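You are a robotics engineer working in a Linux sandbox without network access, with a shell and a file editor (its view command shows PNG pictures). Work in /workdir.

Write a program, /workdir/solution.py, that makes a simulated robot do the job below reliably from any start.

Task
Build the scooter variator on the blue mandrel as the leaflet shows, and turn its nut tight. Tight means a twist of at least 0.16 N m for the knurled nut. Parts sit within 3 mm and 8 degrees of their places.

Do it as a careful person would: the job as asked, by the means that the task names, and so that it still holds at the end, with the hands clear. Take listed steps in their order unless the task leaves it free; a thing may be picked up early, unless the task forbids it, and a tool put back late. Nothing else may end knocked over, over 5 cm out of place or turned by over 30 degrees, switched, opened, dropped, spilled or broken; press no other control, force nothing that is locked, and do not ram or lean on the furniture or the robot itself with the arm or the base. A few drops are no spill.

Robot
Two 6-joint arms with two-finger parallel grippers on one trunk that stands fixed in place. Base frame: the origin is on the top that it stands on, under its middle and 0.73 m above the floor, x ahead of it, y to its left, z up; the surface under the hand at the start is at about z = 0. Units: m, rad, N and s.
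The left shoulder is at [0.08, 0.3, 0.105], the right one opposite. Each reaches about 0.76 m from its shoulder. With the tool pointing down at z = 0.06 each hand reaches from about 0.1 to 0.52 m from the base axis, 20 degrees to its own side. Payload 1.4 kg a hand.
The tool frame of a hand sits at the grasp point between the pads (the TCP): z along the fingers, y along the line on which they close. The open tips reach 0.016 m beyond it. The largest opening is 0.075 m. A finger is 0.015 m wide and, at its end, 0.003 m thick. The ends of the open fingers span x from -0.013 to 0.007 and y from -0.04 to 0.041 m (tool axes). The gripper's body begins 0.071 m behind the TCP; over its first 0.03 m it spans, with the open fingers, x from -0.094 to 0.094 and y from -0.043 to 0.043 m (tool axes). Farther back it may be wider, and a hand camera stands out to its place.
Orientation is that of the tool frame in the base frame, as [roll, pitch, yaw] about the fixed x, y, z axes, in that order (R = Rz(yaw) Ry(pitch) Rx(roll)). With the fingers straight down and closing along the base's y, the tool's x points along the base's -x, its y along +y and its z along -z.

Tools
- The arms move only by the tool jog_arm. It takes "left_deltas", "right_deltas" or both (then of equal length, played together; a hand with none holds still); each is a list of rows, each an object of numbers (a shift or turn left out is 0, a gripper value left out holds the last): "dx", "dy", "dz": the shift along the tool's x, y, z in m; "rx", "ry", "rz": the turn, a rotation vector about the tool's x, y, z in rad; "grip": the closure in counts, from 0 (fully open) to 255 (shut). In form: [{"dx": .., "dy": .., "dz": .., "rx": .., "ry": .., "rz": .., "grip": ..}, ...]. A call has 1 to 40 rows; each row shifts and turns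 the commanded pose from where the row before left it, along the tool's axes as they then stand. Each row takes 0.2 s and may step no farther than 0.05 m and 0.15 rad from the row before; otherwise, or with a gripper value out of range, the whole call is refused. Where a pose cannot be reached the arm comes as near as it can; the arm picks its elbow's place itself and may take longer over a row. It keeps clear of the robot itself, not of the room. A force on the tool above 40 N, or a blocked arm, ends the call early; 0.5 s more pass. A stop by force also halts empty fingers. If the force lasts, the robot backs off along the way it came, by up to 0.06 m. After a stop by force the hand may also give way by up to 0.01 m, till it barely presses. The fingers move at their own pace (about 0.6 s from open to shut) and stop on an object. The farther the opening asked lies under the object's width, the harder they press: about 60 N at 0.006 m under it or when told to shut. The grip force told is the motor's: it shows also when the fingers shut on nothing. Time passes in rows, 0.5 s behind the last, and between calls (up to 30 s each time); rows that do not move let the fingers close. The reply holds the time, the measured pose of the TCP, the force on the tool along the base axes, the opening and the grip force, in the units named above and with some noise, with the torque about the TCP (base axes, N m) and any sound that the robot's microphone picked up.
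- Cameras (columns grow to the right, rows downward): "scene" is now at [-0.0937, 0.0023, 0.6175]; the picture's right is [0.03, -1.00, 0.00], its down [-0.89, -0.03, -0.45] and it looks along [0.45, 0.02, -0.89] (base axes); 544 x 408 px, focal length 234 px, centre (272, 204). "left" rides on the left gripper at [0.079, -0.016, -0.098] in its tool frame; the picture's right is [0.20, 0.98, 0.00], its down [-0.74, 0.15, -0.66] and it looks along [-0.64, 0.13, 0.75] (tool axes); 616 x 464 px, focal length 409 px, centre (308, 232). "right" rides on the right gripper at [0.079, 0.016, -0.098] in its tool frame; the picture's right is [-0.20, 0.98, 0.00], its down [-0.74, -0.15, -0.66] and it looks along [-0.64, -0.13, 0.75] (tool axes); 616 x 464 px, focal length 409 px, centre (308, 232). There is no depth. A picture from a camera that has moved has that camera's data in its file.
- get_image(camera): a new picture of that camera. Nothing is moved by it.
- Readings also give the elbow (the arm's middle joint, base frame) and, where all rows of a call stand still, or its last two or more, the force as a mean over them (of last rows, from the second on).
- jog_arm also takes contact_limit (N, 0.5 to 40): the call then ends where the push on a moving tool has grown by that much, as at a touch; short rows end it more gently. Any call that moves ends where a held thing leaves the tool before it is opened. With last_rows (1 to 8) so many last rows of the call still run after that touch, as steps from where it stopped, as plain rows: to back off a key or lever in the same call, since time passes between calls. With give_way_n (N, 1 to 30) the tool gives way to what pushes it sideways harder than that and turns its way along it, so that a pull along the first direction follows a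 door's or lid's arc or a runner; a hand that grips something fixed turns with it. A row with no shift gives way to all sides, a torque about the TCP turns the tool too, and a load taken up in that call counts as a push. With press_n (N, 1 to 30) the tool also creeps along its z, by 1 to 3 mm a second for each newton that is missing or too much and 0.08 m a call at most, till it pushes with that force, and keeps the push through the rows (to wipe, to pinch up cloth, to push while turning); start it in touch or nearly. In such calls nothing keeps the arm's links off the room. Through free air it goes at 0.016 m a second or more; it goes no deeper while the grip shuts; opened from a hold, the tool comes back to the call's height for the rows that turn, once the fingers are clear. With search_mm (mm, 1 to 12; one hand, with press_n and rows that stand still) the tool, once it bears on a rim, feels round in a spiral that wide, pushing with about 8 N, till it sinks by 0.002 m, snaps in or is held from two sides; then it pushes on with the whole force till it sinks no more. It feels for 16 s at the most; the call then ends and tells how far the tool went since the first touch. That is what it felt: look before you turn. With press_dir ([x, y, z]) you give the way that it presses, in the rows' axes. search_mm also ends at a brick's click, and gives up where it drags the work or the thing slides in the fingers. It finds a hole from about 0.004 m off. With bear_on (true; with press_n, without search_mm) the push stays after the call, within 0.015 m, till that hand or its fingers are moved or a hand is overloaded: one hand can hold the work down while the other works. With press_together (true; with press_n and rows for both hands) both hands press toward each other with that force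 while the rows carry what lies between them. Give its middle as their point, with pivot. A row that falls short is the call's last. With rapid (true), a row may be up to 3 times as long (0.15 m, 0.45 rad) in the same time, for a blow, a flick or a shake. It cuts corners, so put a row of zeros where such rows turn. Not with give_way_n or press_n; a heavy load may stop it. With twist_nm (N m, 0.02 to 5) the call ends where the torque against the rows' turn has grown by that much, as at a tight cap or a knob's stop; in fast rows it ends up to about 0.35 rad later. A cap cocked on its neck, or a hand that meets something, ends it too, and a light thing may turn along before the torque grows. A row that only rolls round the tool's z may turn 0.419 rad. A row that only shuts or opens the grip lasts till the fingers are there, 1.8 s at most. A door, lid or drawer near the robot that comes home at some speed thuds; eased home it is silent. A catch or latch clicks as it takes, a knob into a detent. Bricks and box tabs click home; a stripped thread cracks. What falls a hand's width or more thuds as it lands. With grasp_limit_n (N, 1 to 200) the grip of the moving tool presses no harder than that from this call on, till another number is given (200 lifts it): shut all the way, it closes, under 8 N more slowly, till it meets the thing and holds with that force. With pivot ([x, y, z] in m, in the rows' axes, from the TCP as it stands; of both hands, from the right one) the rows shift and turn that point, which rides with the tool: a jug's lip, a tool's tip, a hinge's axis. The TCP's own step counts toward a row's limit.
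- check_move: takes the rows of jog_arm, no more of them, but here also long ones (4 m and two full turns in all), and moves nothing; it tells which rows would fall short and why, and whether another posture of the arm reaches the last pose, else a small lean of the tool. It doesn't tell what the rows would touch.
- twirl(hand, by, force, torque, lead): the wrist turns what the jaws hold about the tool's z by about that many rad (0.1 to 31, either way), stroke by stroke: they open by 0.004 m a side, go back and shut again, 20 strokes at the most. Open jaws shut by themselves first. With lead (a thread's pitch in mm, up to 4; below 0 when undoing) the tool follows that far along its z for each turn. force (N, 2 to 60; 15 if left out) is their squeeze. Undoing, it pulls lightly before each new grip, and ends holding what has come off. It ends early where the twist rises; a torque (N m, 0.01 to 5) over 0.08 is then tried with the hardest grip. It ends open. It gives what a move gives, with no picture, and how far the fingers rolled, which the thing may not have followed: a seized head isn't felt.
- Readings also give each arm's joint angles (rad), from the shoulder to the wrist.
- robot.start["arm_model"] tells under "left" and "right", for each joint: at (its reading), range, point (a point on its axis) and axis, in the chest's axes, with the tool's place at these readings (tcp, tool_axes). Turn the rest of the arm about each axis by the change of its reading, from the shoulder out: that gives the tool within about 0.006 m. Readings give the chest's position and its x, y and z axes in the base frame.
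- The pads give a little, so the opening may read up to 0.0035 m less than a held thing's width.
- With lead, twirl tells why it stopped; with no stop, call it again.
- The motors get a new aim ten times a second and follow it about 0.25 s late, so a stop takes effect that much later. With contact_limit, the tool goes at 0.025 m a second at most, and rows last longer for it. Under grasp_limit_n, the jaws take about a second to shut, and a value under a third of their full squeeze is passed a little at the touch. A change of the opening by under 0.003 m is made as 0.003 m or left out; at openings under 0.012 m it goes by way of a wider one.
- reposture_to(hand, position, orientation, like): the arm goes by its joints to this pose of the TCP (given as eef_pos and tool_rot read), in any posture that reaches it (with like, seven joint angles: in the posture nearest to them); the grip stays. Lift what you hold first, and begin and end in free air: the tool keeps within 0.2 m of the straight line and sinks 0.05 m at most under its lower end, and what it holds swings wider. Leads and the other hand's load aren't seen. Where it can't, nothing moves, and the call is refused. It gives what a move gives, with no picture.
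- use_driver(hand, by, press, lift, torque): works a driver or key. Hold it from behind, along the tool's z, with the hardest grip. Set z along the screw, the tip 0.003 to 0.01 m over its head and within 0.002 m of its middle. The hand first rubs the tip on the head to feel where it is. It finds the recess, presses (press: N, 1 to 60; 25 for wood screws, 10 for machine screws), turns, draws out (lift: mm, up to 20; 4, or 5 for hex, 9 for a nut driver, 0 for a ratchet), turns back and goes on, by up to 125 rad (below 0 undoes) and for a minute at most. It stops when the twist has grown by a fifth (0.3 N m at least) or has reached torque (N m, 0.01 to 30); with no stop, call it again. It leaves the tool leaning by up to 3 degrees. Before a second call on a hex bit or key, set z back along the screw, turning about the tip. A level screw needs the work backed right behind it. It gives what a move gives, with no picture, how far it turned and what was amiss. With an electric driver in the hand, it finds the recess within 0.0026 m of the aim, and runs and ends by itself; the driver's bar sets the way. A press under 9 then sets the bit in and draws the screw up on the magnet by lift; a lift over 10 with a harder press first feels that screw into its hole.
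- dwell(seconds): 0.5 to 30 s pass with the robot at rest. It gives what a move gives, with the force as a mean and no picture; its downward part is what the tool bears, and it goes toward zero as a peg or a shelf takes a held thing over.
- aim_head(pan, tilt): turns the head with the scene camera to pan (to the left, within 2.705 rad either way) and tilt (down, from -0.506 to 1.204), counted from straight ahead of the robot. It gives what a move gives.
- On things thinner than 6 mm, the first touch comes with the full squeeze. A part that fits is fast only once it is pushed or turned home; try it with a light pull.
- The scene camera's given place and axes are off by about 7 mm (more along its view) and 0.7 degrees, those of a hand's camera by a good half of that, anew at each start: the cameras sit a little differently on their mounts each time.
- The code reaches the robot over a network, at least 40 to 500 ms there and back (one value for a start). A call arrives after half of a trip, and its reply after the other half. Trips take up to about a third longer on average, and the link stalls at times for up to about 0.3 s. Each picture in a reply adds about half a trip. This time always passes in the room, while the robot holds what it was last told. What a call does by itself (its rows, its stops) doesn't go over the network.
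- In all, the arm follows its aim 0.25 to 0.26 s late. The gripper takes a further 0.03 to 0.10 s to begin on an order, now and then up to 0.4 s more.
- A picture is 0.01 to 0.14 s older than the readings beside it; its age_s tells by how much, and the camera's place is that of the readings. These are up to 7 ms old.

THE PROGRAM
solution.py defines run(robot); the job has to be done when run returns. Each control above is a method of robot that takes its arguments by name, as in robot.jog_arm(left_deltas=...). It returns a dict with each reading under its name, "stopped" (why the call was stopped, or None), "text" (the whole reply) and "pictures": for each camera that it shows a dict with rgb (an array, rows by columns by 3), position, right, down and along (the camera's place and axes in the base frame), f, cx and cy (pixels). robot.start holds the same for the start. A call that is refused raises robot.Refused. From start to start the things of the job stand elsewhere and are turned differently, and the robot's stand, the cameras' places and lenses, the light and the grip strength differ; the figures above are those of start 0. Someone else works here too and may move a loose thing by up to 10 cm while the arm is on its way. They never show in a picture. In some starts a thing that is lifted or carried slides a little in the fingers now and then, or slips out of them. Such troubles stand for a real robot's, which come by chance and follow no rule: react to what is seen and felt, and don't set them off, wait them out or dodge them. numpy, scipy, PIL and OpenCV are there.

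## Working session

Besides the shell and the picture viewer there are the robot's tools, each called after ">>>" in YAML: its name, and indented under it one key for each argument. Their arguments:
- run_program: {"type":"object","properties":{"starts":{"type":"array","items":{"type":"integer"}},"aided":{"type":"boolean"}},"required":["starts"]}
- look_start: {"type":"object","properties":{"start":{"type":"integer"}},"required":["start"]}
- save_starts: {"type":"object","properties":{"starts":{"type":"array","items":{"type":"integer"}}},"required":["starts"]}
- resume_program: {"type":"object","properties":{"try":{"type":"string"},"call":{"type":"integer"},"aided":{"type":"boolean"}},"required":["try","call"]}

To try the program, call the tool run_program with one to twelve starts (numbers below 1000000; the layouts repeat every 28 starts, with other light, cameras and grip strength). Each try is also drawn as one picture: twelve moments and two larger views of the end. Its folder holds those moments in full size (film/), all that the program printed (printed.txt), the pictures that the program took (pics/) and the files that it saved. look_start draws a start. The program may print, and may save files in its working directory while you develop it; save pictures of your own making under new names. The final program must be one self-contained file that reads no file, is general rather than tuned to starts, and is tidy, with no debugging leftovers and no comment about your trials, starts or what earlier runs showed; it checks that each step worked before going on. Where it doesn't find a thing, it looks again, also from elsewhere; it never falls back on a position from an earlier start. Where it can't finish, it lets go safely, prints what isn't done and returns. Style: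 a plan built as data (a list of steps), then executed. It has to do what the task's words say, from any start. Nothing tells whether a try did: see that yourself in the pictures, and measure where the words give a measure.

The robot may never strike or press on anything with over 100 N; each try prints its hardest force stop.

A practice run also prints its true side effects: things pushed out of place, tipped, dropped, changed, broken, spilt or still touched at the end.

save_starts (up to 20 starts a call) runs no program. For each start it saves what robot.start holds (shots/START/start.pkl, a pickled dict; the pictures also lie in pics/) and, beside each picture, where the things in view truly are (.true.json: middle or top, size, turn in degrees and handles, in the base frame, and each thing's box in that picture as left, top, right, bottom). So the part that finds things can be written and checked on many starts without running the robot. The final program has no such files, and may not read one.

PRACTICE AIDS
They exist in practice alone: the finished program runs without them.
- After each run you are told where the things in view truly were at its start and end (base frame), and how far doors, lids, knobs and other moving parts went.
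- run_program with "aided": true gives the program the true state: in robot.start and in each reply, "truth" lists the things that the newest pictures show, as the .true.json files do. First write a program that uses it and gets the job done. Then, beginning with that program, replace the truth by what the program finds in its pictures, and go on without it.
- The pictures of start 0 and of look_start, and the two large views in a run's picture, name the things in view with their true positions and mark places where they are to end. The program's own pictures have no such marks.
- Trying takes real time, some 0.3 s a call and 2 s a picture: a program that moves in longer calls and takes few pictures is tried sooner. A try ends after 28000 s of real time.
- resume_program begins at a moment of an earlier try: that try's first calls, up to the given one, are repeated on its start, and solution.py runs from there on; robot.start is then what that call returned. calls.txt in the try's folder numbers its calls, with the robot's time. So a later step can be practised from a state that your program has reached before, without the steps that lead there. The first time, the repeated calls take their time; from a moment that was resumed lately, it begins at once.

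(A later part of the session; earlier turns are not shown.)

```bash
cd /workdir; cat dev.py build.py mk.py off.py x2.py; cat src/a_geom.py src/head.py
```

```text
# ================= development harness (not in the final file)
import pickle, sys, time, io, os
np.set_printoptions(precision=1, suppress=True, linewidth=220)
_LOG = []
def note(*a):
    with open('notes.txt', 'a') as f: print(f'[{_R.n if _R else 0} {_R.clock if _R else 0:.0f}]', *a, file=f)
_R = None
def joints(tag, arm, *a):
    if _R:
        with open('joints.pkl', 'ab') as f: pickle.dump((tag, _R.n, arm.name, arm.q, arm.command, bool(arm.held) and arm.held.kind.name, *a), f)
class _P(pickle.Pickler):
    def persistent_id(self, o):
        if isinstance(o, _Robot): return 'robot'
        if type(o).__name__ == 'Kind': return 'kind:' + o.name
        if isinstance(o, type) and globals().get(o.__name__) is o: return 'class:' + o.__name__
    def reducer_override(self, o):
        if globals().get(type(o).__name__) is type(o) and type(o).__name__ in ('Pose', 'Arm', 'View', 'Part', 'Bench', 'Job'):
            return object.__new__, (type(o),), o.__dict__
        return NotImplemented
class _U(pickle.Unpickler):
    def persistent_load(self, k):
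        if k == 'robot': return _R
        if k.startswith('kind:'): return [x for x in globals().values() if type(x).__name__ == 'Kind' and x.name == k[5:]][0]
        return globals()[k[6:]]
def dump(name, o):
    with open(name + '.pkl', 'wb') as f: _P(f).dump(o)
def undump(path):
    with open(path, 'rb') as f: return _U(f).load()
class _Robot:
    def __init__(s, r): s.r, s.start, s.Refused, s.n, s.clock, s.truth = r, r.start, r.Refused, 0, 0, None
    def __getattr__(s, k):
        def call(**kw):
            s.n += 1
            o = getattr(s.r, k)(**kw); s.clock = o.get('clock', s.clock); s.last = o
            if o.get('truth'): s.truth = o['truth']
            head = o['text'].split('clock')[0].strip()
            with open('texts.txt', 'a') as f: print(s.n, s.clock, k, head[:400].replace('\n', ' | '), [x for x in o['text'].split('\n') if 'sound' in x], file=f)
            return o
        return call
import json, glob
CFG = json.load(open('/workdir/cfg.json')) if os.path.exists('/workdir/cfg.json') else {}
def start_number(): return int(os.getcwd().split('start')[-1].split('_')[0])
def cached(job):
    path = f'/workdir/cache/{start_number()}.pkl'
    if not CFG.get('cache') or not os.path.exists(path): return False
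    arms, job.bench = undump(path)
    for a, b in zip(job.arms, arms): a.offsets, a.shift, a.mount, a.bench_tint = b.offsets, b.shift, b.mount, b.bench_tint
    for p in job.bench.parts: p.staged = False
    job.begin()
    return True
def checkpoint(job, number):
    if number == 0:
        job.first = 0
        if CFG.get('resume'):
            job = undump('/workdir/runs/' + CFG['resume']); _R.n = job.calls
            for a in job.arms: a.read(_R.start) if 'left_eef_pos' in _R.start else 0
    elif number > job.first:
        job.first, job.calls = number, _R.n; dump(f'job{number}_call{_R.n}', job)
    if number >= job.first: note('=====', number, PLAN[number].name)
    return None if number > CFG.get('last', 99) else job
def overlay(view, shape, pose, screens=(), zoom=300, pad=14):
    uv = view.project(pose(shape.hull.corners)); lo = np.clip(uv.min(0) - pad, 0, view.size - 30).astype(int); hi = np.clip(uv.max(0) + pad, lo + 30, view.size).astype(int)
    im = view.rgb[lo[1]:hi[1], lo[0]:hi[0], ::-1]; im = (255 * (im / max(120, np.percentile(im, 99.5))).clip(0, 1) ** .7).astype(np.uint8); z = zoom / max(im.shape[:2]); im = cv2.resize(im, None, fx=z, fy=z, interpolation=cv2.INTER_CUBIC)
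    for u in (view.project(pose(visible_edges(shape, pose, view, screens)[0])) - lo + .5) * z - .5: cv2.circle(im, tuple(np.round(u * 4).astype(int)), 3, (255, 0, 255), -1, cv2.LINE_AA, 2)
    return im[::-1, ::-1].copy()
def show(tag, view, thing, found, screens=(), before=None):
    shape = thing.kind.shape if hasattr(thing, 'kind') else thing; before = before or thing.pose; name = thing.kind.name if hasattr(thing, 'kind') else ''
    d = np.r_[(found.pose(shape.middle) - before(shape.middle)) * 1e3, (found.pose - before)[3:] / DEG]
    if tag == 'hold': d = np.r_[d[:3] @ view.tool.R, d[3:] @ view.tool.R]
    note(tag, name, round(found.score, 2), found.count, d)
    if not _R: return
    os.makedirs('ov', exist_ok=True); im = overlay(view, shape, found.pose, screens, 380); cv2.putText(im, f'{_R.n} {tag} {found.score:.2f}', (3, 14), 0, .5, (0, 255, 255)); cv2.imwrite(f'ov/{_R.n:04d}_{tag}.jpg', im)
    if CFG.get('views'): dump(f'ov/{_R.n:04d}_{tag}', (view, thing if name else None, found.pose, before))
    for t in (_R.truth or []) if name and tag != 'stack' else []:
        if name in t['name'] and 'rest' not in t['name'] and norm(found.pose(shape.middle) - t['centre']) < .03: note('   truth', (found.pose(shape.middle) - t['centre']) * 1e3, 'tilt', t['tilt'], round(angle_between(found.pose.R[:, 2], UP) / DEG, 1), 'yaw', t['yaw'], round(found.pose.yaw / DEG, 1))
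_run = run
def run(robot):
    global _R
    _R = _Robot(robot); t = time.time()
    try: _run(_R)
    except Exception:
        import traceback; note(traceback.format_exc()); raise
import glob,sys
def source(dev=True):
    s='\n\n'.join(open(f).read() for f in ['/workdir/src/head.py']+sorted(glob.glob('/workdir/src/?_*.py')))
    s=s.replace('cv2.setNumThreads(1)\n\n\n','cv2.setNumThreads(1)\n\n')
    if dev: return s+open('/workdir/dev.py').read()
    return ''.join(l for l in s.splitlines(True) if not l.rstrip().endswith('#DEV'))
if __name__=='__main__': open('/workdir/solution.py','w').write(source('final' not in sys.argv))
"python mk.py EXTRA.py '{cfg}': dev build with an extra script appended"
import build,sys
s=build.source()
if sys.argv[1]!='-': s+=open(sys.argv[1]).read()
open('solution.py','w').write(s);open('cfg.json','w').write(sys.argv[2])
import build,json,glob,time,sys
exec(build.source())
from mont import mont
STARTS=[0,2,5,8,9,11,13,15,17,22,23,27]
def truth(k):
    out=[]
    for f in ('scene','left','right'):
        for t in json.load(open(f'shots/{k}/pics/000_{f}.true.json'))['things']:
            if not any(t['name']==o['name'] and t['centre']==o['centre'] for o in out): out.append(t)
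    return out
def cal(k): return undump(f'runs/008_start{k}/cal.pkl')
KEY={'blue mandrel':'mandrel','finned fixed pulley':'fixed','brass shim':'shim','steel boss':'boss','sliding pulley':'sliding','orange roller':'roller','gold ramp plate':'ramp','white slide':'slide','dark spacer':'spacer','knurled nut':'nut'}
def true_pose(t):
    k=KEY[t['name']];c=np.array(t['centre']);y=t['yaw']*DEG;z=t['foot_top_z']
    if k=='roller' and z[1]-z[0]>.017: return Pose(c,rot_z(y)@rot_x(np.pi/2))@Pose([0,0,-.0075])
    return Pose([c[0],c[1],z[0]],rot_z(y+(30*DEG if k in('sliding','ramp') else 0)))
def over(view,items,zoom=300,pad=10,screens=()):
    uv=np.concatenate([view.project(p(s.hull.corners)) for s,p in items]);lo=np.clip(uv.min(0)-pad,0,view.size-10).astype(int);hi=np.clip(uv.max(0)+pad,lo+10,view.size).astype(int)
    im=view.rgb[lo[1]:hi[1],lo[0]:hi[0],::-1];im=(255*(im/max(120,np.percentile(im,99.5))).clip(0,1)**.75).astype(np.uint8);z=zoom/max(im.shape[:2]);im=cv2.resize(im,None,fx=z,fy=z,interpolation=cv2.INTER_CUBIC)
    for s,p in items:
        pts,_=visible_edges(s,p,view,[(a,b) for a,b in list(items)+list(screens) if b is not p])
        for u in (view.project(p(pts))-lo+.5)*z-.5: cv2.circle(im,tuple(np.round(u*4).astype(int)),3,(255,0,255),-1,cv2.LINE_AA,2)
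    return im
def tune(make,par,steps,cases,free,rounds=3,reaches=(2,1.5,1.5)):
    "cases: [pose, views, screens]"
    def score(par,keep=False):
        s=make(**par);tot=0;n=0
        for c in cases:
            f=fit(s,c[0],c[1],free,c[2],reaches);tot+=f.score*f.count;n+=f.count
            if keep: c[0]=f.pose
        return tot/n
    best=score(par,True)
    for r in range(rounds):
        for k,st in steps.items():
            for d in (st/2**r,-st/2**r):
                while True:
                    p2={**par,k:round(par[k]+d,2)};s=score(p2)
                    if s<=best: break
                    best,par=s,p2
        best=score(par,True);print(round(best,3),par)
    return par
KIND={'mandrel':MANDREL,'fixed':FIXED_PULLEY,'shim':SHIM,'boss':BOSS,'sliding':SLIDING_PULLEY,'roller':ROLLER,'ramp':RAMP_PLATE,'slide':SLIDE,'spacer':SPACER,'nut':NUT}
SHAPES={k:v.shape for k,v in KIND.items()}
def cal2(k):
    arms,views=cal(k);m=truth(k)[0]['centre'];m=[t for t in truth(k) if 'mandrel' in t['name']][0]['centre']
    x,y=np.mgrid[.1:.42:.005,-.25:.25:.005].reshape(2,-1);G=np.c_[x,y+m[1],0*x]
    for who in (*arms,None):
        vs=[v for v in views if v.arm is who]
        if not vs: continue
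        b=np.median(np.concatenate([v.tint_at(G) for v in vs]),0)
        for v in vs: v.bench_tint=b
    return arms,views,np.array(m)

if start_number() in (13,0): PLAN=[PLAN[0]]+PLAN[-2:]
MM = 1e-3
DEG = np.pi / 180
UP = np.array([0.0, 0.0, 1.0])
DOWN = np.diag([-1.0, 1.0, -1.0])


class Trouble(Exception):
    """Something did not go as planned; the step may be tried again."""


# ---------------------------------------------------------------- geometry

def rot_x(a):
    c, s = np.cos(a), np.sin(a)
    return np.array([[1, 0, 0], [0, c, -s], [0, s, c]])


def rot_y(a):
    c, s = np.cos(a), np.sin(a)
    return np.array([[c, 0, s], [0, 1, 0], [-s, 0, c]])


def rot_z(a):
    c, s = np.cos(a), np.sin(a)
    return np.array([[c, -s, 0], [s, c, 0], [0, 0, 1]])


def exp(vector):
    return cv2.Rodrigues(np.array(vector, float))[0]


def log(matrix):
    return Rotation.from_matrix(matrix).as_rotvec()


def norm(v):
    return np.linalg.norm(v, axis=-1)


def unit(v):
    return v / (norm(v)[..., None] + 1e-12)


def wrap(angle, period=2 * np.pi):
    return (angle + period / 2) % period - period / 2


def angle_between(a, b):
    return np.arccos(np.clip(unit(a) @ unit(b), -1, 1))


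def bearing(v):
    return np.arctan2(v[..., 1], v[..., 0])


def distance_to_line(points, a, b):
    """How near the points come to the line from a to b."""
    share = np.clip((points - a) @ (b - a) / norm(b - a) ** 2, 0, 1)
    return norm(points - a - share[:, None] * (b - a)).min(initial=1.0)


def ring(radius, count, first=0.0):
    a = first + np.arange(count) * 2 * np.pi / count
    return radius * np.c_[np.cos(a), np.sin(a)]


class Pose:
    """A rigid transform, or an array of them: place p and axes R (as columns)."""

    def __init__(self, p=(0, 0, 0), R=np.eye(3)):
        self.p, self.R = np.array(p, float), np.array(R, float)

    @staticmethod
    def stack(poses):
        return Pose([pose.p for pose in poses], [pose.R for pose in poses])

    def __getitem__(self, index):
        return Pose(self.p[index], self.R[index])

    def __matmul__(self, other):
        return Pose(self.p + (self.R @ other.p[..., None])[..., 0], self.R @ other.R)

    def __call__(self, points):
        return np.asarray(points) @ self.R.T + self.p

    def __sub__(self, other):
        return np.r_[self.p - other.p, log(self.R @ other.R.T)]

    def inv(self):
        return Pose(-self.p @ self.R, self.R.T)

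    def shifted(self, shift):
        return Pose(self.p + shift, self.R)

    def raised(self, height):
        return self.shifted(height * UP)

    def nudged(self, twist):
        return Pose(self.p + twist[:3], exp(twist[3:]) @ self.R)

    def turned(self, angle, about):
        return Pose(about + rot_z(angle) @ (self.p - about), rot_z(angle) @ self.R)

    @property
    def yaw(self):
        return bearing(self.R[..., 0])


def spin(angle):
    return Pose(R=rot_z(angle))


class Hull:
    """A convex solid round some corners, which are given in mm."""

    def __init__(self, *corners):
        self.corners = np.concatenate(corners) * MM
        self.planes = np.unique(ConvexHull(self.corners).equations.round(6), axis=0)

    def heights(self, points):
        return points @ self.planes[:, :3].T + self.planes[:, 3]

    def distance(self, points):
        return self.heights(points).max(1).min(initial=1.0)

    def hides(self, points, eye, margin):
        at_eye, at_points = self.heights(eye) - margin, self.heights(points) - margin
        crossing = at_eye / (at_eye - at_points + 1e-12)
        enter = np.where(at_points < at_eye, crossing, 0).max(1)
        leave = np.where(at_points < at_eye, 1, np.minimum(crossing, 1)).min(1)
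        return enter < leave


def block(x, y, z):
    return np.array(list(itertools.product(x, y, z)), float)


def drum(radius, z, x=0.0, sides=12):
    return np.array([(x + a, b, c) for a, b in ring(radius / np.cos(np.pi / sides), sides) for c in z])
"""Builds the scooter variator on its mandrel and turns the nut tight.

The hand cameras first survey the bench; their pictures calibrate the arms, map the obstacles and show the parts.
The steps of PLAN then follow one another. Each is steered and checked by fitting the parts' edges to new pictures.
The left arm builds; the right arm fetches what the left one cannot take.
"""
import itertools
import os  #DEV
os.environ["OPENBLAS_NUM_THREADS"] = "1"  #DEV
from collections import namedtuple

import cv2
import numpy as np
from scipy import ndimage
from scipy.sparse import coo_matrix
from scipy.spatial import ConvexHull, cKDTree
from scipy.spatial.transform import Rotation

cv2.setNumThreads(1)
```

```bash
cd /workdir; cat src/c_kinds.py src/j_plan.py
```

```text
# ---------------------------------------------------------------- the parts

SHAFT_TOP = 0.13
SIDEWAYS, OVERTURNED = rot_x(90 * DEG), rot_x(180 * DEG)
Grip = namedtuple('Grip', 'tool width cost')


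def grips(width, centre, closing, approach, pitches, depths, cost=0.0):
    """Grips across a width (mm) at a centre. They pitch about the closing line; the tips reach a depth past the centre."""
    axes = np.c_[np.cross(closing, approach), closing, approach]
    return [Grip(Pose(np.multiply(centre, MM), axes @ rot_y(-pitch * DEG)) @ Pose([0, 0, (depth - 15.5) * MM]),
                 width * MM, cost + 0.004 * abs(pitch - pitches[0]) + 0.06 * abs(depth - depths[0]))
            for pitch in pitches for depth in depths]


def from_above(width, height, depths, closing=(0, 1, 0), cost=0.0):
    return grips(width, (0, 0, height), closing, -UP, (20, 10, 0, 30, 40, 50, -10, -20, -30, -40), depths, cost)


def all_round(width, centre, closing, depths, cost):
    """Grips from every side that is square to the closing line."""
    return [grip for pitch in range(0, 360, 15)
            for grip in grips(width, centre, closing, np.roll(closing, 1), (pitch,), depths, cost)]


def fin_grip(pitch):
    """A grip across three fins of the fixed pulley; the fingers' straight edges slant in under its rim."""
    axes = rot_y(-(90 + pitch) * DEG)
    return Grip(Pose([0.0492, 0, 0.009], axes) @ Pose([-0.008, 0, -0.0045]), 0.0445, 0.04 * abs(pitch - 47))


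class Kind:
    """A sort of part.

    It looks the same when it is turned by its period about z, and also overturned if it is reversible.
    It is mostly found in one of its usual attitudes, but may fall into a rare one.
    """

    def __init__(self, name, shape, colour, grips=(), period=0, reversible=False, usual=(np.eye(3),), rare=(),
                 heights=(0,)):
        self.name, self.shape, self.colour, self.grips, self.period = name, shape.done(), colour, grips, period * DEG
        self.usual, self.rare, self.heights = usual, rare, np.multiply(heights, MM)
        self.large = shape.radius > 30 * MM
        self.likenesses = Pose.stack([self.centred(rot_z(angle * DEG) @ flip).shifted(shape.middle)
                                      for angle in np.arange(0, 360, period or 10)
                                      for flip in (np.eye(3), OVERTURNED)[:1 + reversible]])

    def centred(self, R):
        return Pose(-R @ self.shape.middle, R)

    def resting(self, R, xy=(0, 0), height=0.0):
        """The pose in which it lies with these axes on a level support."""
        pose = self.centred(R)
        return pose.shifted([*xy, height - pose(self.shape.points)[:, 2].min()])

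    def settled(self, pose):
        """The pose into which it tips on the bench when it is let go."""
        ups = [R[2] @ like for R in self.usual + self.rare for like in self.likenesses.R]
        up = pose.R @ max(ups, key=lambda up: pose.R[2] @ up)
        return self.resting(exp(unit(np.cross(up, UP)) * angle_between(up, UP)) @ pose.R, pose(self.shape.middle)[:2])

    def stances(self, attitudes, xy, heights):
        step = min(15 * DEG, 3 * MM / self.shape.radius)
        return [self.resting(rot_z(yaw) @ R, xy, height) for R in attitudes for height in heights for yaw in
                np.arange(0, self.period + 1e-6 if abs(R[2, 2]) > 0.5 else 2 * np.pi if self.period else np.pi, step)]


def tube(bore, radius, height, chamfer):
    return Shape(int(radius) + 2).turned((bore, 0, height), (radius - chamfer, 0, height),
                                         (radius, chamfer, height - chamfer))


MANDREL = Kind('mandrel', Shape(57).turned(
    (0, 0, 130), (5.05, 0, 130), (5.05, 0, 127.2), (5.9, 0, 127.2), (5.9, 0, 110), (6.95, 0, 108.3), (6.95, 0, 42.4),
    (15, 0, 42.4), (15, 0, 25), (53, 0, 25), (55, 0, 23)), 'blue')
FIXED_PULLEY = Kind(
    'fixed pulley', Shape(56).turned((7.15, 9, 21), (12, 9, 21), (54, 9, 11.5)).prism(box(26, 52, 1.2), 0, 9, 15), 'grey',
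    [fin_grip(pitch) for pitch in (47, 43, 51, 55, 59)], period=24, heights=(25,))
SHIM = Kind('shim', tube(7.4, 12, 4, 0.1), 'gold', from_above(24, 2, (4, 2.5, 1)), reversible=True, heights=(15, 0))
BOSS = Kind('boss', tube(7.2, 12, 34, 0.8), 'grey', from_above(24, 23, (8,)), reversible=True, rare=(SIDEWAYS,))
SLIDING_PULLEY = Kind(
    'sliding pulley', Shape(56).turned((12.2, 0, 32), (16, 0.8, 32), (17, 1, 31), (17, 1, 12.5), (43, 6.6, 12.5),
                                       (43, 6.6, 30.7), (45.5, 7.2, 30.7), (45.5, 7.2, 12.3), (54, 9, 12.3))
    .prism([(16.2, 0), (40.6, -14.1), (43, 0), (40.6, 14.1)], 12.5, 22, 6)
    .prism(box(32, 42.5, 8.1), 12.5, np.array([12.6, 24, 24, 12.6]), 6, 30 * DEG)
    .prism(box(36, 44, 1.75), 12.5, 47, 3), 'grey',
    [grip for angle in range(0, 120, 10) for grip in from_above(34, 28, (3,), rot_z(angle * DEG)[:, 1])], period=120)
ROLLER = Kind(
    'roller', tube(2.3, 10, 15, 0.8).circle(7, 0).circle(7, 15), 'orange',
    grips(15, (0, 0, 7.5), UP, (1, 0, 0), (0,), (1.5, 0))
    + [grip for pitch in range(0, 180, 10) for grip in grips(20, (0, 0, 7.5), (0, 1, 0), -UP, (pitch,), (4, 2), 0.6)],
    reversible=True, usual=(SIDEWAYS, np.eye(3)), heights=(0, 7))
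RAMP_PLATE = Kind(
    'ramp plate', Shape(43).turned((7.1, 0, 18), (13, 0, 18)).prism(notched_disc(41.4, 29.5, 6.8), 5, 7.5).circle(13, 7.5),
    'gold', [grip for angle in range(0, 120, 10) for grip in from_above(26, 14, (4, 2), rot_z(angle * DEG)[:, 1])], period=120)
SLIDE = Kind(
    'slide', Shape(13).prism(slotted(-6, 6, 9.25, -0.5, 2.1), 8, 17).prism(slotted(-6, 6, 5.8, -0.5, 2.1), 0, 8), 'white',
    [grip for side in (1, -1) for grip in from_above(18.5, 12.5, (2.5, 1), (0, side, 0))
     + all_round(18.5, (0, 0, 12), (0, side, 0), (0,), 0.5) + all_round(12, (0, 0, 10), (side, 0, 0), (2, 0), 1.0)],
    period=360, rare=(OVERTURNED, rot_y(90 * DEG), rot_y(-90 * DEG), SIDEWAYS, SIDEWAYS.T))
SPACER = Kind('spacer', tube(7.5, 13, 10, 0.3), 'grey', from_above(26, 5.5, (4, 2)), reversible=True, rare=(SIDEWAYS,))
NUT = Kind('nut', tube(6, 16, 14, 0.8), 'grey', from_above(32, 8, (5, 3)), reversible=True, rare=(SIDEWAYS,))

PULLEY_REST = Kind('pulley rest', Shape(33).turned((0, 0, 44), (7, 0, 44), (7, 0, 25), (19, 0, 25), (19, 0, 8), (32, 0, 8)),
                   'wood')
SHIM_REST = Kind('shim rest', Shape(30).prism(box(-22, 22, 18), 0, 3).prism(box(-4.5, 4.5, 18), 3, 15), 'wood', period=180)
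RACK = Kind('rack', Shape(82).prism(box(-72, 72, 36), 0, 8).prism(np.add(box(-72, 72, 2), (0, 10)), 8, 10, 2)
            .prism(np.add(box(-72, 72, 2), (0, 30)), 8, 10, 2), 'wood', period=180)

KIT = {MANDREL: 1, SLIDING_PULLEY: 1, FIXED_PULLEY: 1, RAMP_PLATE: 1, ROLLER: 6, SHIM: 1, NUT: 1, SPACER: 1, BOSS: 1,
       SLIDE: 3}


class Part:
    def __init__(self, kind, pose):
        self.kind, self.pose, self.score = kind, pose, 0.0
        self.fitted = self.staged = False

    @property
    def middle(self):
        return self.pose(self.kind.shape.middle)

    def support(self):
        """The height of the usual support that it lies on."""
        lowest = self.pose(self.kind.shape.points)[:, 2].min()
        return self.kind.heights[abs(self.kind.heights - lowest).argmin()]
# ---------------------------------------------------------------- choosing grips

Hold = namedtuple('Hold', 'cost tool spare')
Plan = namedtuple('Plan', 'cost grip pick place')
Goal = namedtuple('Goal', 'poses lift')
HAND_CORNERS = np.concatenate([hull.corners for hull in HAND])
OPENING, LET_GO = 12 * MM, 6 * MM


def entry(tool, kind):
    """The shift from a grip to where the open fingers are clear of the part."""
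    if kind is FIXED_PULLEY:
        return -unit(tool.R[..., 2] * [1, 1, 0]) * 20 * MM
    return (min(kind.shape.height, 20 * MM) + 12 * MM) * UP


def strain(arm, tools, shifts):
    """How awkward these tool poses, and the same shifted, are for the arm; infinite where it cannot take them."""
    joints = [arm.joints(tools.shifted(shift)) for shift in shifts]
    leeway = np.min([arm.leeway(q) for q in joints], 0)
    cost = 0.4 * fade(leeway, 0.25, 0.0) + 0.04 * abs(joints[0][..., 5]) + 0.1 * abs(joints[0][..., 4] - np.pi / 2)
    low = tools.p[..., 2] + (tools.R[..., 2, :] @ HAND_CORNERS.T).min(-1) < 3 * MM
    return np.where((leeway > 0.0) & ~low, cost + 0.5 * fade(joints[0][..., 2], 0.9, 0.4), np.inf)


def best_hold(costs, tools, judge, limit):
    """The cheapest of the tool poses, once the judge has added its cost (and any spare height) to each."""
    best = Hold(limit, None, 0.0)
    for k in np.argsort(costs):
        if costs[k] >= best.cost:
            break
        cost, spare = judge(tools[k])
        if costs[k] + cost < best.cost:
            best = Hold(costs[k] + cost, tools[k], spare)
    return best


def crowding(room):
    return 0.5 * fade(room, 4 * MM, 0.8 * MM) if room > 0.8 * MM else np.inf


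def nearby(obstacles, place):
    return obstacles[norm(obstacles[:, :2] - place[:2]) < 0.33]


def plan_place(arm, grip, goal, obstacles, limit=np.inf):
    """How to put the part, held with this grip, at one of the goal's poses; it may be let go a little above."""
    def judge(tool):
        for spare in np.array([0, 1.5, 3, 5, 8, 12, 17, 23]) * MM:
            if spare <= goal.lift / 3:
                room = arm.clearance(arm.joints(tool.raised(spare)), grip.width + LET_GO, obstacles)
                if room > 0.8 * MM:
                    above = (arm.clearance(arm.joints(tool.raised(goal.lift * share)), grip.width + LET_GO, obstacles)
                             for share in (0.35, 0.7, 1))
                    return crowding(min(room, *above)) + spare / 0.02, spare
        return np.inf, 0.0

    tools = goal.poses @ grip.tool
    return best_hold(strain(arm, tools, (0, goal.lift * UP)), tools, judge, limit)


def picks(arm, kind, pose, grip):
    """The strains and the tool poses of all the ways to take a part with this grip."""
    tools = pose @ kind.likenesses @ grip.tool
    return strain(arm, tools, (0, entry(tools, kind), 35 * MM * UP)), tools


def plan_pick(arm, kind, pose, grip, obstacles, limit=np.inf):
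    """How to take a part with this grip; the part's own skin is among the obstacles."""
    def judge(tool):
        q, outside = arm.joints(tool), arm.joints(tool.shifted(entry(tool, kind)))
        room = arm.clearance(q, grip.width + OPENING, obstacles)
        if room > 0.8 * MM and arm.clearance(q, grip.width + 5 * MM, obstacles) > 0:
            return crowding(min(room, arm.clearance(outside, grip.width + OPENING, obstacles) - 2 * MM)), 0.0
        return np.inf, 0.0

    return best_hold(*picks(arm, kind, pose, grip), judge, limit)


def can_pick(arm, kind, pose, obstacles):
    around = nearby(np.r_[obstacles, pose(kind.shape.skin)], pose.p)
    return any(plan_pick(arm, kind, pose, grip, around).tool for grip in kind.grips)


def plan_move(arm, kind, pose, goal, obstacles, limit=3.0):
    """The best way for this arm to take a part from its pose to the goal; None if there is none."""
    around_pick = nearby(np.r_[obstacles, pose(kind.shape.skin)], pose.p)
    around_place = nearby(obstacles, goal.poses.p.mean(0))
    places = [strain(arm, goal.poses @ grip.tool, (0, goal.lift * UP)).min() for grip in kind.grips]
    least = [grip.cost + picks(arm, kind, pose, grip)[0].min() + place for grip, place in zip(kind.grips, places)]
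    best = Plan(limit, None, None, None)
    for k in np.argsort(least):
        if least[k] >= best.cost - 0.05:
            break
        grip = kind.grips[k]
        pick = plan_pick(arm, kind, pose, grip, around_pick, best.cost - grip.cost - places[k])
        place = pick.tool and plan_place(arm, grip, goal, around_place, best.cost - grip.cost - pick.cost)
        if place and place.tool:
            best = Plan(grip.cost + pick.cost + place.cost, grip, pick, place)
    return best if best.grip else None
```

```bash
cd /workdir; cat runs/013_start13/notes.txt | cut -c1-220; cat runs/013_start13/printed.txt
```

```text
[0 0] ===== 0 find the parts
[2 3] fingers left 0.86 [-0.3 -5.7 -3.2]
[7 10] fingers right 0.82 [ 8.1 -0.  -8.1]
[10 15] ===== 1 start the nut
[16 26] part nut 0.59 373 [ 1.1 -2.7  2.1 -0.6 -0.   0. ]
[17 28] at grip [ 0.6 -0.6  0.3 -2.7 -2.7 -1.6]
[17 28] at grip [ 0.6 -0.6  0.3 -2.7 -2.7 -1.6]
[18 29] gap 30.7 32.0
[20 31] hold nut 0.55 287 [ 1.1 -0.2  0.5  0.5 -1.2 -0.1]
[26 40] hold nut 0.52 287 [-0.  -0.   0.  -0.4  0.2  0.1]
[26 40] stack  0.63 352 [-0.2 -2.7 -0.7 -0.2  0.6  0. ]
[26 40] aim [ 0.5 -1.2  0.4] 0.8
[31 46] hold nut 0.52 287 [-0.  -0.  -0.   0.2 -0.1 -0. ]
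[31 46] stack  0.65 350 [-0.  -2.  -0.6 -0.1  0.7 -0. ]
[31 46] aim [-1.2  0.3  0.4] 0.2
[34 50] hold nut 0.51 288 [-0.  0.  0.  0. -0. -0.]
[34 50] stack  0.65 350 [-0.1 -1.6 -0.8 -0.1  0.7  0. ]
[34 50] aim [-1.6  0.1  0.9] 0.2
[37 53] hold nut 0.51 287 [-0. -0.  0. -0.  0.  0.]
[37 53] stack  0.64 346 [ 0.2 -0.9 -0.8 -0.1  0.7  0. ]
[37 53] aim [-2.1  0.3 -1.1] 0.2
[40 57] hold nut 0.51 287 [ 0.   0.  -0.1 -0.1  0.1  0. ]
[40 57] stack  0.63 346 [-0.1 -0.7 -1.1 -0.2  0.7 -0. ]
[40 57] aim [-2.5  0.  -0.2] 0.3
[41 58] lower 10 [-0.1  1.1  0.1  1.5  6.4  2.9] [8.6, -4.7, 5.7]
[42 62] first stroke [-0.6  2.9  9.5] [4.3, -3.6, 5.4] [-0.32, -0.02, 0.13]
[43 63] pull [-0.2  0.4  0.2] [-10.3, 5.7, -10.5]
[47 67] stack  0.71 299 [-3.1  0.1 -1.6  0.1  0.7  0. ]
[47 67] nut nut 0.55 341 [-0.1 -0.1 10.5 -0.4 -0.   0. ]
[47 67] ===== 2 turn the nut tight
[51 76] stack  0.64 222 [ 0.4  2.1 -0.7 -0.   0.2 -0. ]
[51 76] nut nut 0.59 377 [ 0.5  0.4 11.5 -0.3  0.5 -0. ]
[54 85] stroke 0 21 31.4 [-0.1  2.4 -1.3 12.   0.7 11. ] [-8.8, 2.2, -0.6] [0.13, 0.06, 0.16] 14.6
[59 102] stroke 1 21 30.7 [ 0.1  2.   1.1 12.   0.7 11. ] [-9.5, 2.7, 0.0] [0.08, -0.08, 0.15] 13.9
[64 118] stroke 2 21 31.4 [-0.1  0.5 -0.9  8.   0.6 11.5] [-7.6, 1.7, -0.4] [0.1, -0.03, 0.15] 9.6
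[67 124] stack  0.64 284 [ 0.4  2.  -0.9 -0.4  0.8 -0. ]
[67 124] nut nut 0.57 379 [ 0.5  0.4  8.4  0.7 -0.5 -0. ]
[71 136] stroke 3 21 31.4 [-0.8  0.2 -0.9  9.3  0.   4.5] [-7.2, 0.5, 0.2] [0.09, -0.07, 0.15] 9.9
[76 152] stroke 4 21 30.7 [-0.8 -0.3  0.1  2.7 -2.5 10.1] [-8.4, 1.1, -0.1] [0.15, 0.07, 0.17] 14.6
[80 167] stroke 5 21 31.4 [-0.7 -0.6  1.2  1.5 -3.2 10.4] [-7.8, 1.3, -0.3] [0.07, -0.02, 0.13] 10.1
[83 173] stack  0.63 292 [ 0.   1.6 -0.7 -0.4  0.8  0. ]
[83 173] nut nut 0.54 379 [ 0.5  0.3  6.5  0.6 -1.   0. ]
[86 184] stroke 6 21 31.1 [-0.3 -0.6 -0.9  6.1  5.5  3.4] [-10.1, 2.5, -0.1] [0.03, -0.24, 0.17] 15.0
[90 199] stroke 7 21 30.7 [-0.2 -0.7  1.4  2.7 -1.7  9.4] [-8.2, 1.5, 0.7] [0.15, 0.01, 0.12] 14.9
[95 215] stroke 8 21 31.4 [-0.3 -0.9 -1.   3.2  1.1  8.3] [-6.7, 1.3, 0.1] [0.08, -0.03, 0.13] 14.6
[98 221] stack  0.63 300 [ 0.1  1.1 -0.7 -0.4  0.8  0. ]
[98 221] nut nut 0.59 379 [ 0.6  0.4  4.2  0.8 -0.4 -0. ]
[101 232] stroke 9 21 31.1 [-0.5 -0.6 -1.   7.6  2.8  7.6] [-8.5, 2.7, 0.1] [0.11, -0.15, 0.14] 14.3
[105 247] stroke 10 21 30.7 [-0.4 -0.5  0.8  5.6  3.2  8.7] [-8.7, 1.8, -0.5] [0.11, -0.08, 0.11] 14.4
[109 261] stroke 11 21 31.4 [-0.6 -0.9  0.6  4.4 -3.2  8.2] [-8.5, 1.2, 0.2] [0.11, -0.12, 0.19] 9.5
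[112 268] stack  0.62 296 [ 0.1  0.9 -0.6 -0.5  0.8 -0. ]
[112 268] nut nut 0.59 380 [ 0.5  0.4  2.2  0.6 -0.7  0. ]
[115 279] stroke 12 21 31.1 [-0.6 -0.7 -0.4  8.5  4.6  4.7] [-8.7, 1.3, -0.6] [0.05, -0.26, 0.18] 14.5
[121 297] stroke 13 21 30.7 [-0.4 -0.4  0.1  5.3 -1.6  9.3] [-8.9, 1.7, -0.9] [0.11, 0.04, 0.12] 14.8
[125 313] stroke 14 21 30.7 [-0.8 -2.1  0.5  0.6 -0.8 20.5] [-7.8, 1.8, -0.2] [0.09, -0.14, 0.29] 12.1
[128 320] stack  0.63 298 [ 0.2  0.4 -0.9 -0.4  0.8 -0. ]
[128 320] nut nut 0.61 380 [ 0.4  0.4  0.3  0.7 -0.7  0. ]
[131 332] stroke 15 21 30.3 [ -2.5  -9.4   0.8 -29.3   9.2   8.2] [-8.9, 0.7, -0.5] [0.03, -0.15, 0.2] 15.0
[136 351] stroke 16 21 31.4 [-0.3  0.2 -0.2  8.2  2.9 23.1] [-9.0, 2.2, 0.1] [0.06, -0.13, 0.26] 15.1
[140 367] stroke 17 21 30.7 [ -2.2  -8.3   1.6 -31.1   6.    2.7] [-9.5, 0.0, 0.5] [0.07, -0.17, 0.18] 10.0
[143 373] stack  0.66 323 [ 0.2  0.5 -0.8 -0.5  0.9 -0. ]
[143 373] nut nut 0.57 380 [ 0.4  0.4  0.2  0.8 -0.5 -0. ]
[145 382] the left arm stopped: stopped in row 15 (left hand): the held thing left the tool; the commanded pose is now the measured one clock: 381.6
left_eef_pos: [0.3467, 0.1147, 0.1428]
left_tool_rot: [-3.128, 0.459, 2.093]
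left_contact_force: [-0.1, 0.7, -0.2]
left_ft_torque: [0.03, 0.09, 0.0]
left_finger_gap: 0.0
left_grasp_force: 42.5
left_joint angles: [0.517, 0.045, 0.0, 1.721, 0.977, 1.332, -0.487]
left_elbow: [0.0879, 0.2841, 0.369]
right_eef_pos: [0.2305, -0.5022, 0.3104]
right_tool_rot: [3.117, 0.723, 2.25]
right_contact_force: [-0.8, -0.5, 0.1]
right_ft_torque: [-0.02, 0.0, 0.0]
right_finger_gap: 0.0
right_grasp_force: 42.8
right_joint angles: [-0.881, -0.288, 0.0, 1.403, 1.304, 1.553, 0.007]
right_elbow: [0.025, -0.2578, 0.358]
left joints allow a turn about the tool's z of: [1.571, -2.618]
chest position: [-0.0, 0.0001, 0.1051]
chest axes: [[1.0, 0.0, 0.0], [0.0, 1.0, 0.0], [0.0, 0.0, 1.0]]
head pan, tilt: [0.442, 0.99]
stopped in row 15 (left hand): the held thing left the tool; the commanded pose is now the measured one
[145 382] stroke 18 21 0.0 [  6.2 -19.9   8.  -75.3 -10.6 715.7] [-0.1, 0.7, -0.2] [0.03, 0.09, 0.0] 42.5
[151 400] stroke 19 21 31.4 [-1.  -0.5  0.8 -3.2  5.2 20.4] [-8.5, 0.6, -0.5] [0.07, -0.06, 0.3] 15.8
[157 420] stroke 20 21 27.4 [ -4.5 -12.9   1.3 -54.   11.9  -5.1] [-8.9, -1.5, -0.2] [0.02, -0.17, 0.14] 9.1
[160 427] stack  0.66 325 [-0.5  1.4 -1.  -0.5  0.9 -0. ]
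[160 427] nut nut 0.55 380 [ 0.4  0.4  0.2  0.8 -0.5 -0. ]
[164 439] the left arm stopped: stopped in row 18 (left hand): the torque grew by the amount asked; the commanded pose is now the measured one clock: 438.6
left_eef_pos: [0.3399, 0.1278, 0.1353]
left_tool_rot: [-3.121, 0.403, 1.883]
left_contact_force: [1.1, 0.2, 0.9]
left_ft_torque: [-0.04, 0.12, -0.16]
left_finger_gap: 0.0314
left_grasp_force: 14.3
left_joint angles: [0.492, 0.075, 0.0, 1.703, 1.08, 1.281, -0.73]
left_elbow: [0.095, 0.281, 0.3677]
right_eef_pos: [0.2305, -0.5022, 0.3105]
right_tool_rot: [3.117, 0.723, 2.25]
right_contact_force: [0.3, -0.5, 1.0]
right_ft_torque: [-0.03, -0.03, -0.02]
right_finger_gap: 0.0
right_grasp_force: 41.9
right_joint angles: [-0.881, -0.288, 0.0, 1.403, 1.304, 1.553, 0.007]
right_elbow: [0.0251, -0.2569, 0.3581]
left joints allow a turn about the tool's z of: [1.396, -2.967]
chest position: [-0.0, 0.0001, 0.1051]
chest axes: [[1.0, 0.0, 0.0], [0.0, 1.0, 0.0], [0.0, 0.0, 1.0]]
head pan, tilt: [0.442, 0.99]
stopped in row 18 (left hand): the torque grew by the amount asked; the commanded pose is now the measured one
[164 439] stroke 21 21 31.4 [ -0.   -7.9   1.1 -20.3  12.7 501.4] [1.1, 0.2, 0.9] [-0.04, 0.12, -0.16] 14.3
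[170 456] the left arm stopped: stopped in row 20 (left hand): the held thing left the tool; the commanded pose is now the measured one clock: 456.2
left_eef_pos: [0.3375, 0.1145, 0.1411]
left_tool_rot: [3.137, 0.468, 1.543]
left_contact_force: [-1.3, -0.4, -0.6]
left_ft_torque: [-0.1, 0.04, -0.05]
left_finger_gap: 0.0056
left_grasp_force: 0.0
left_joint angles: [0.496, 0.101, 0.0, 1.655, 1.157, 1.161, -1.054]
left_elbow: [0.1009, 0.2778, 0.3681]
right_eef_pos: [0.2305, -0.5021, 0.3105]
right_tool_rot: [3.117, 0.723, 2.25]
right_contact_force: [-0.4, -0.8, 0.3]
right_ft_torque: [-0.03, -0.01, -0.03]
right_finger_gap: 0.0
right_grasp_force: 42.7
right_joint angles: [-0.881, -0.288, 0.0, 1.403, 1.304, 1.553, 0.007]
right_elbow: [0.0251, -0.2569, 0.3581]
left joints allow a turn about the tool's z of: [0.873, -3.316]
chest position: [-0.0, 0.0001, 0.1051]
chest axes: [[1.0, 0.0, 0.0], [0.0, 1.0, 0.0], [0.0, 0.0, 1.0]]
head pan, tilt: [0.442, 0.99]
stopped in row 20 (left hand): the held thing left the tool; the commanded pose is now the measured one
[170 456] stroke 22 21 5.6 [ -2.3 -21.2   6.8 -87.3   7.2 170.8] [-1.3, -0.4, -0.6] [-0.1, 0.04, -0.05] 0.0
[176 475] stroke 23 21 31.1 [-1.2 -0.8  0.1 -0.9  4.7 30.6] [-7.4, 0.3, -0.3] [0.08, -0.06, 0.4] 14.1
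[179 482] stack  0.66 320 [-0.9  1.3 -0.9 -0.5  0.9  0. ]
[179 482] nut nut 0.55 381 [ 0.5  0.5  0.1  0.9 -0.7  0. ]
[182 494] stroke 24 21 31.1 [-0.9 -0.9 -0.4  4.5  0.9 26.6] [-8.3, 1.3, -0.3] [0.05, -0.08, 0.32] 14.7
[187 512] stroke 25 21 31.1 [-0.9 -0.7 -0.5 -0.8 -0.  29.5] [-8.6, 0.6, -0.2] [0.05, -0.13, 0.32] 14.3
[192 530] stroke 26 21 31.1 [-0.8 -0.4 -0.7  1.5  1.5 28.7] [-8.6, 0.7, 0.4] [0.05, -0.08, 0.36] 14.5
[195 537] stack  0.67 330 [-0.9  1.  -0.8 -0.4  0.9  0. ]
[195 537] nut nut 0.55 381 [ 0.4  0.4  0.1  0.6 -0.7  0. ]
[198 549] stroke 27 21 31.1 [-0.8 -0.8 -0.8 -2.9  2.4 28.4] [-8.6, 0.4, 0.3] [0.03, -0.09, 0.35] 14.0
[203 568] stroke 28 21 31.1 [-0.9 -0.4 -0.1 -6.9 -2.5 26.7] [-7.2, 0.4, -0.9] [0.03, -0.07, 0.36] 13.7
[208 587] stroke 29 21 31.1 [-1.  -0.9 -0.2 -4.9 -2.9 27.7] [-8.3, 1.3, 0.1] [0.05, -0.09, 0.35] 14.4
[210 594] cpu 5 real 603 MB 129
```

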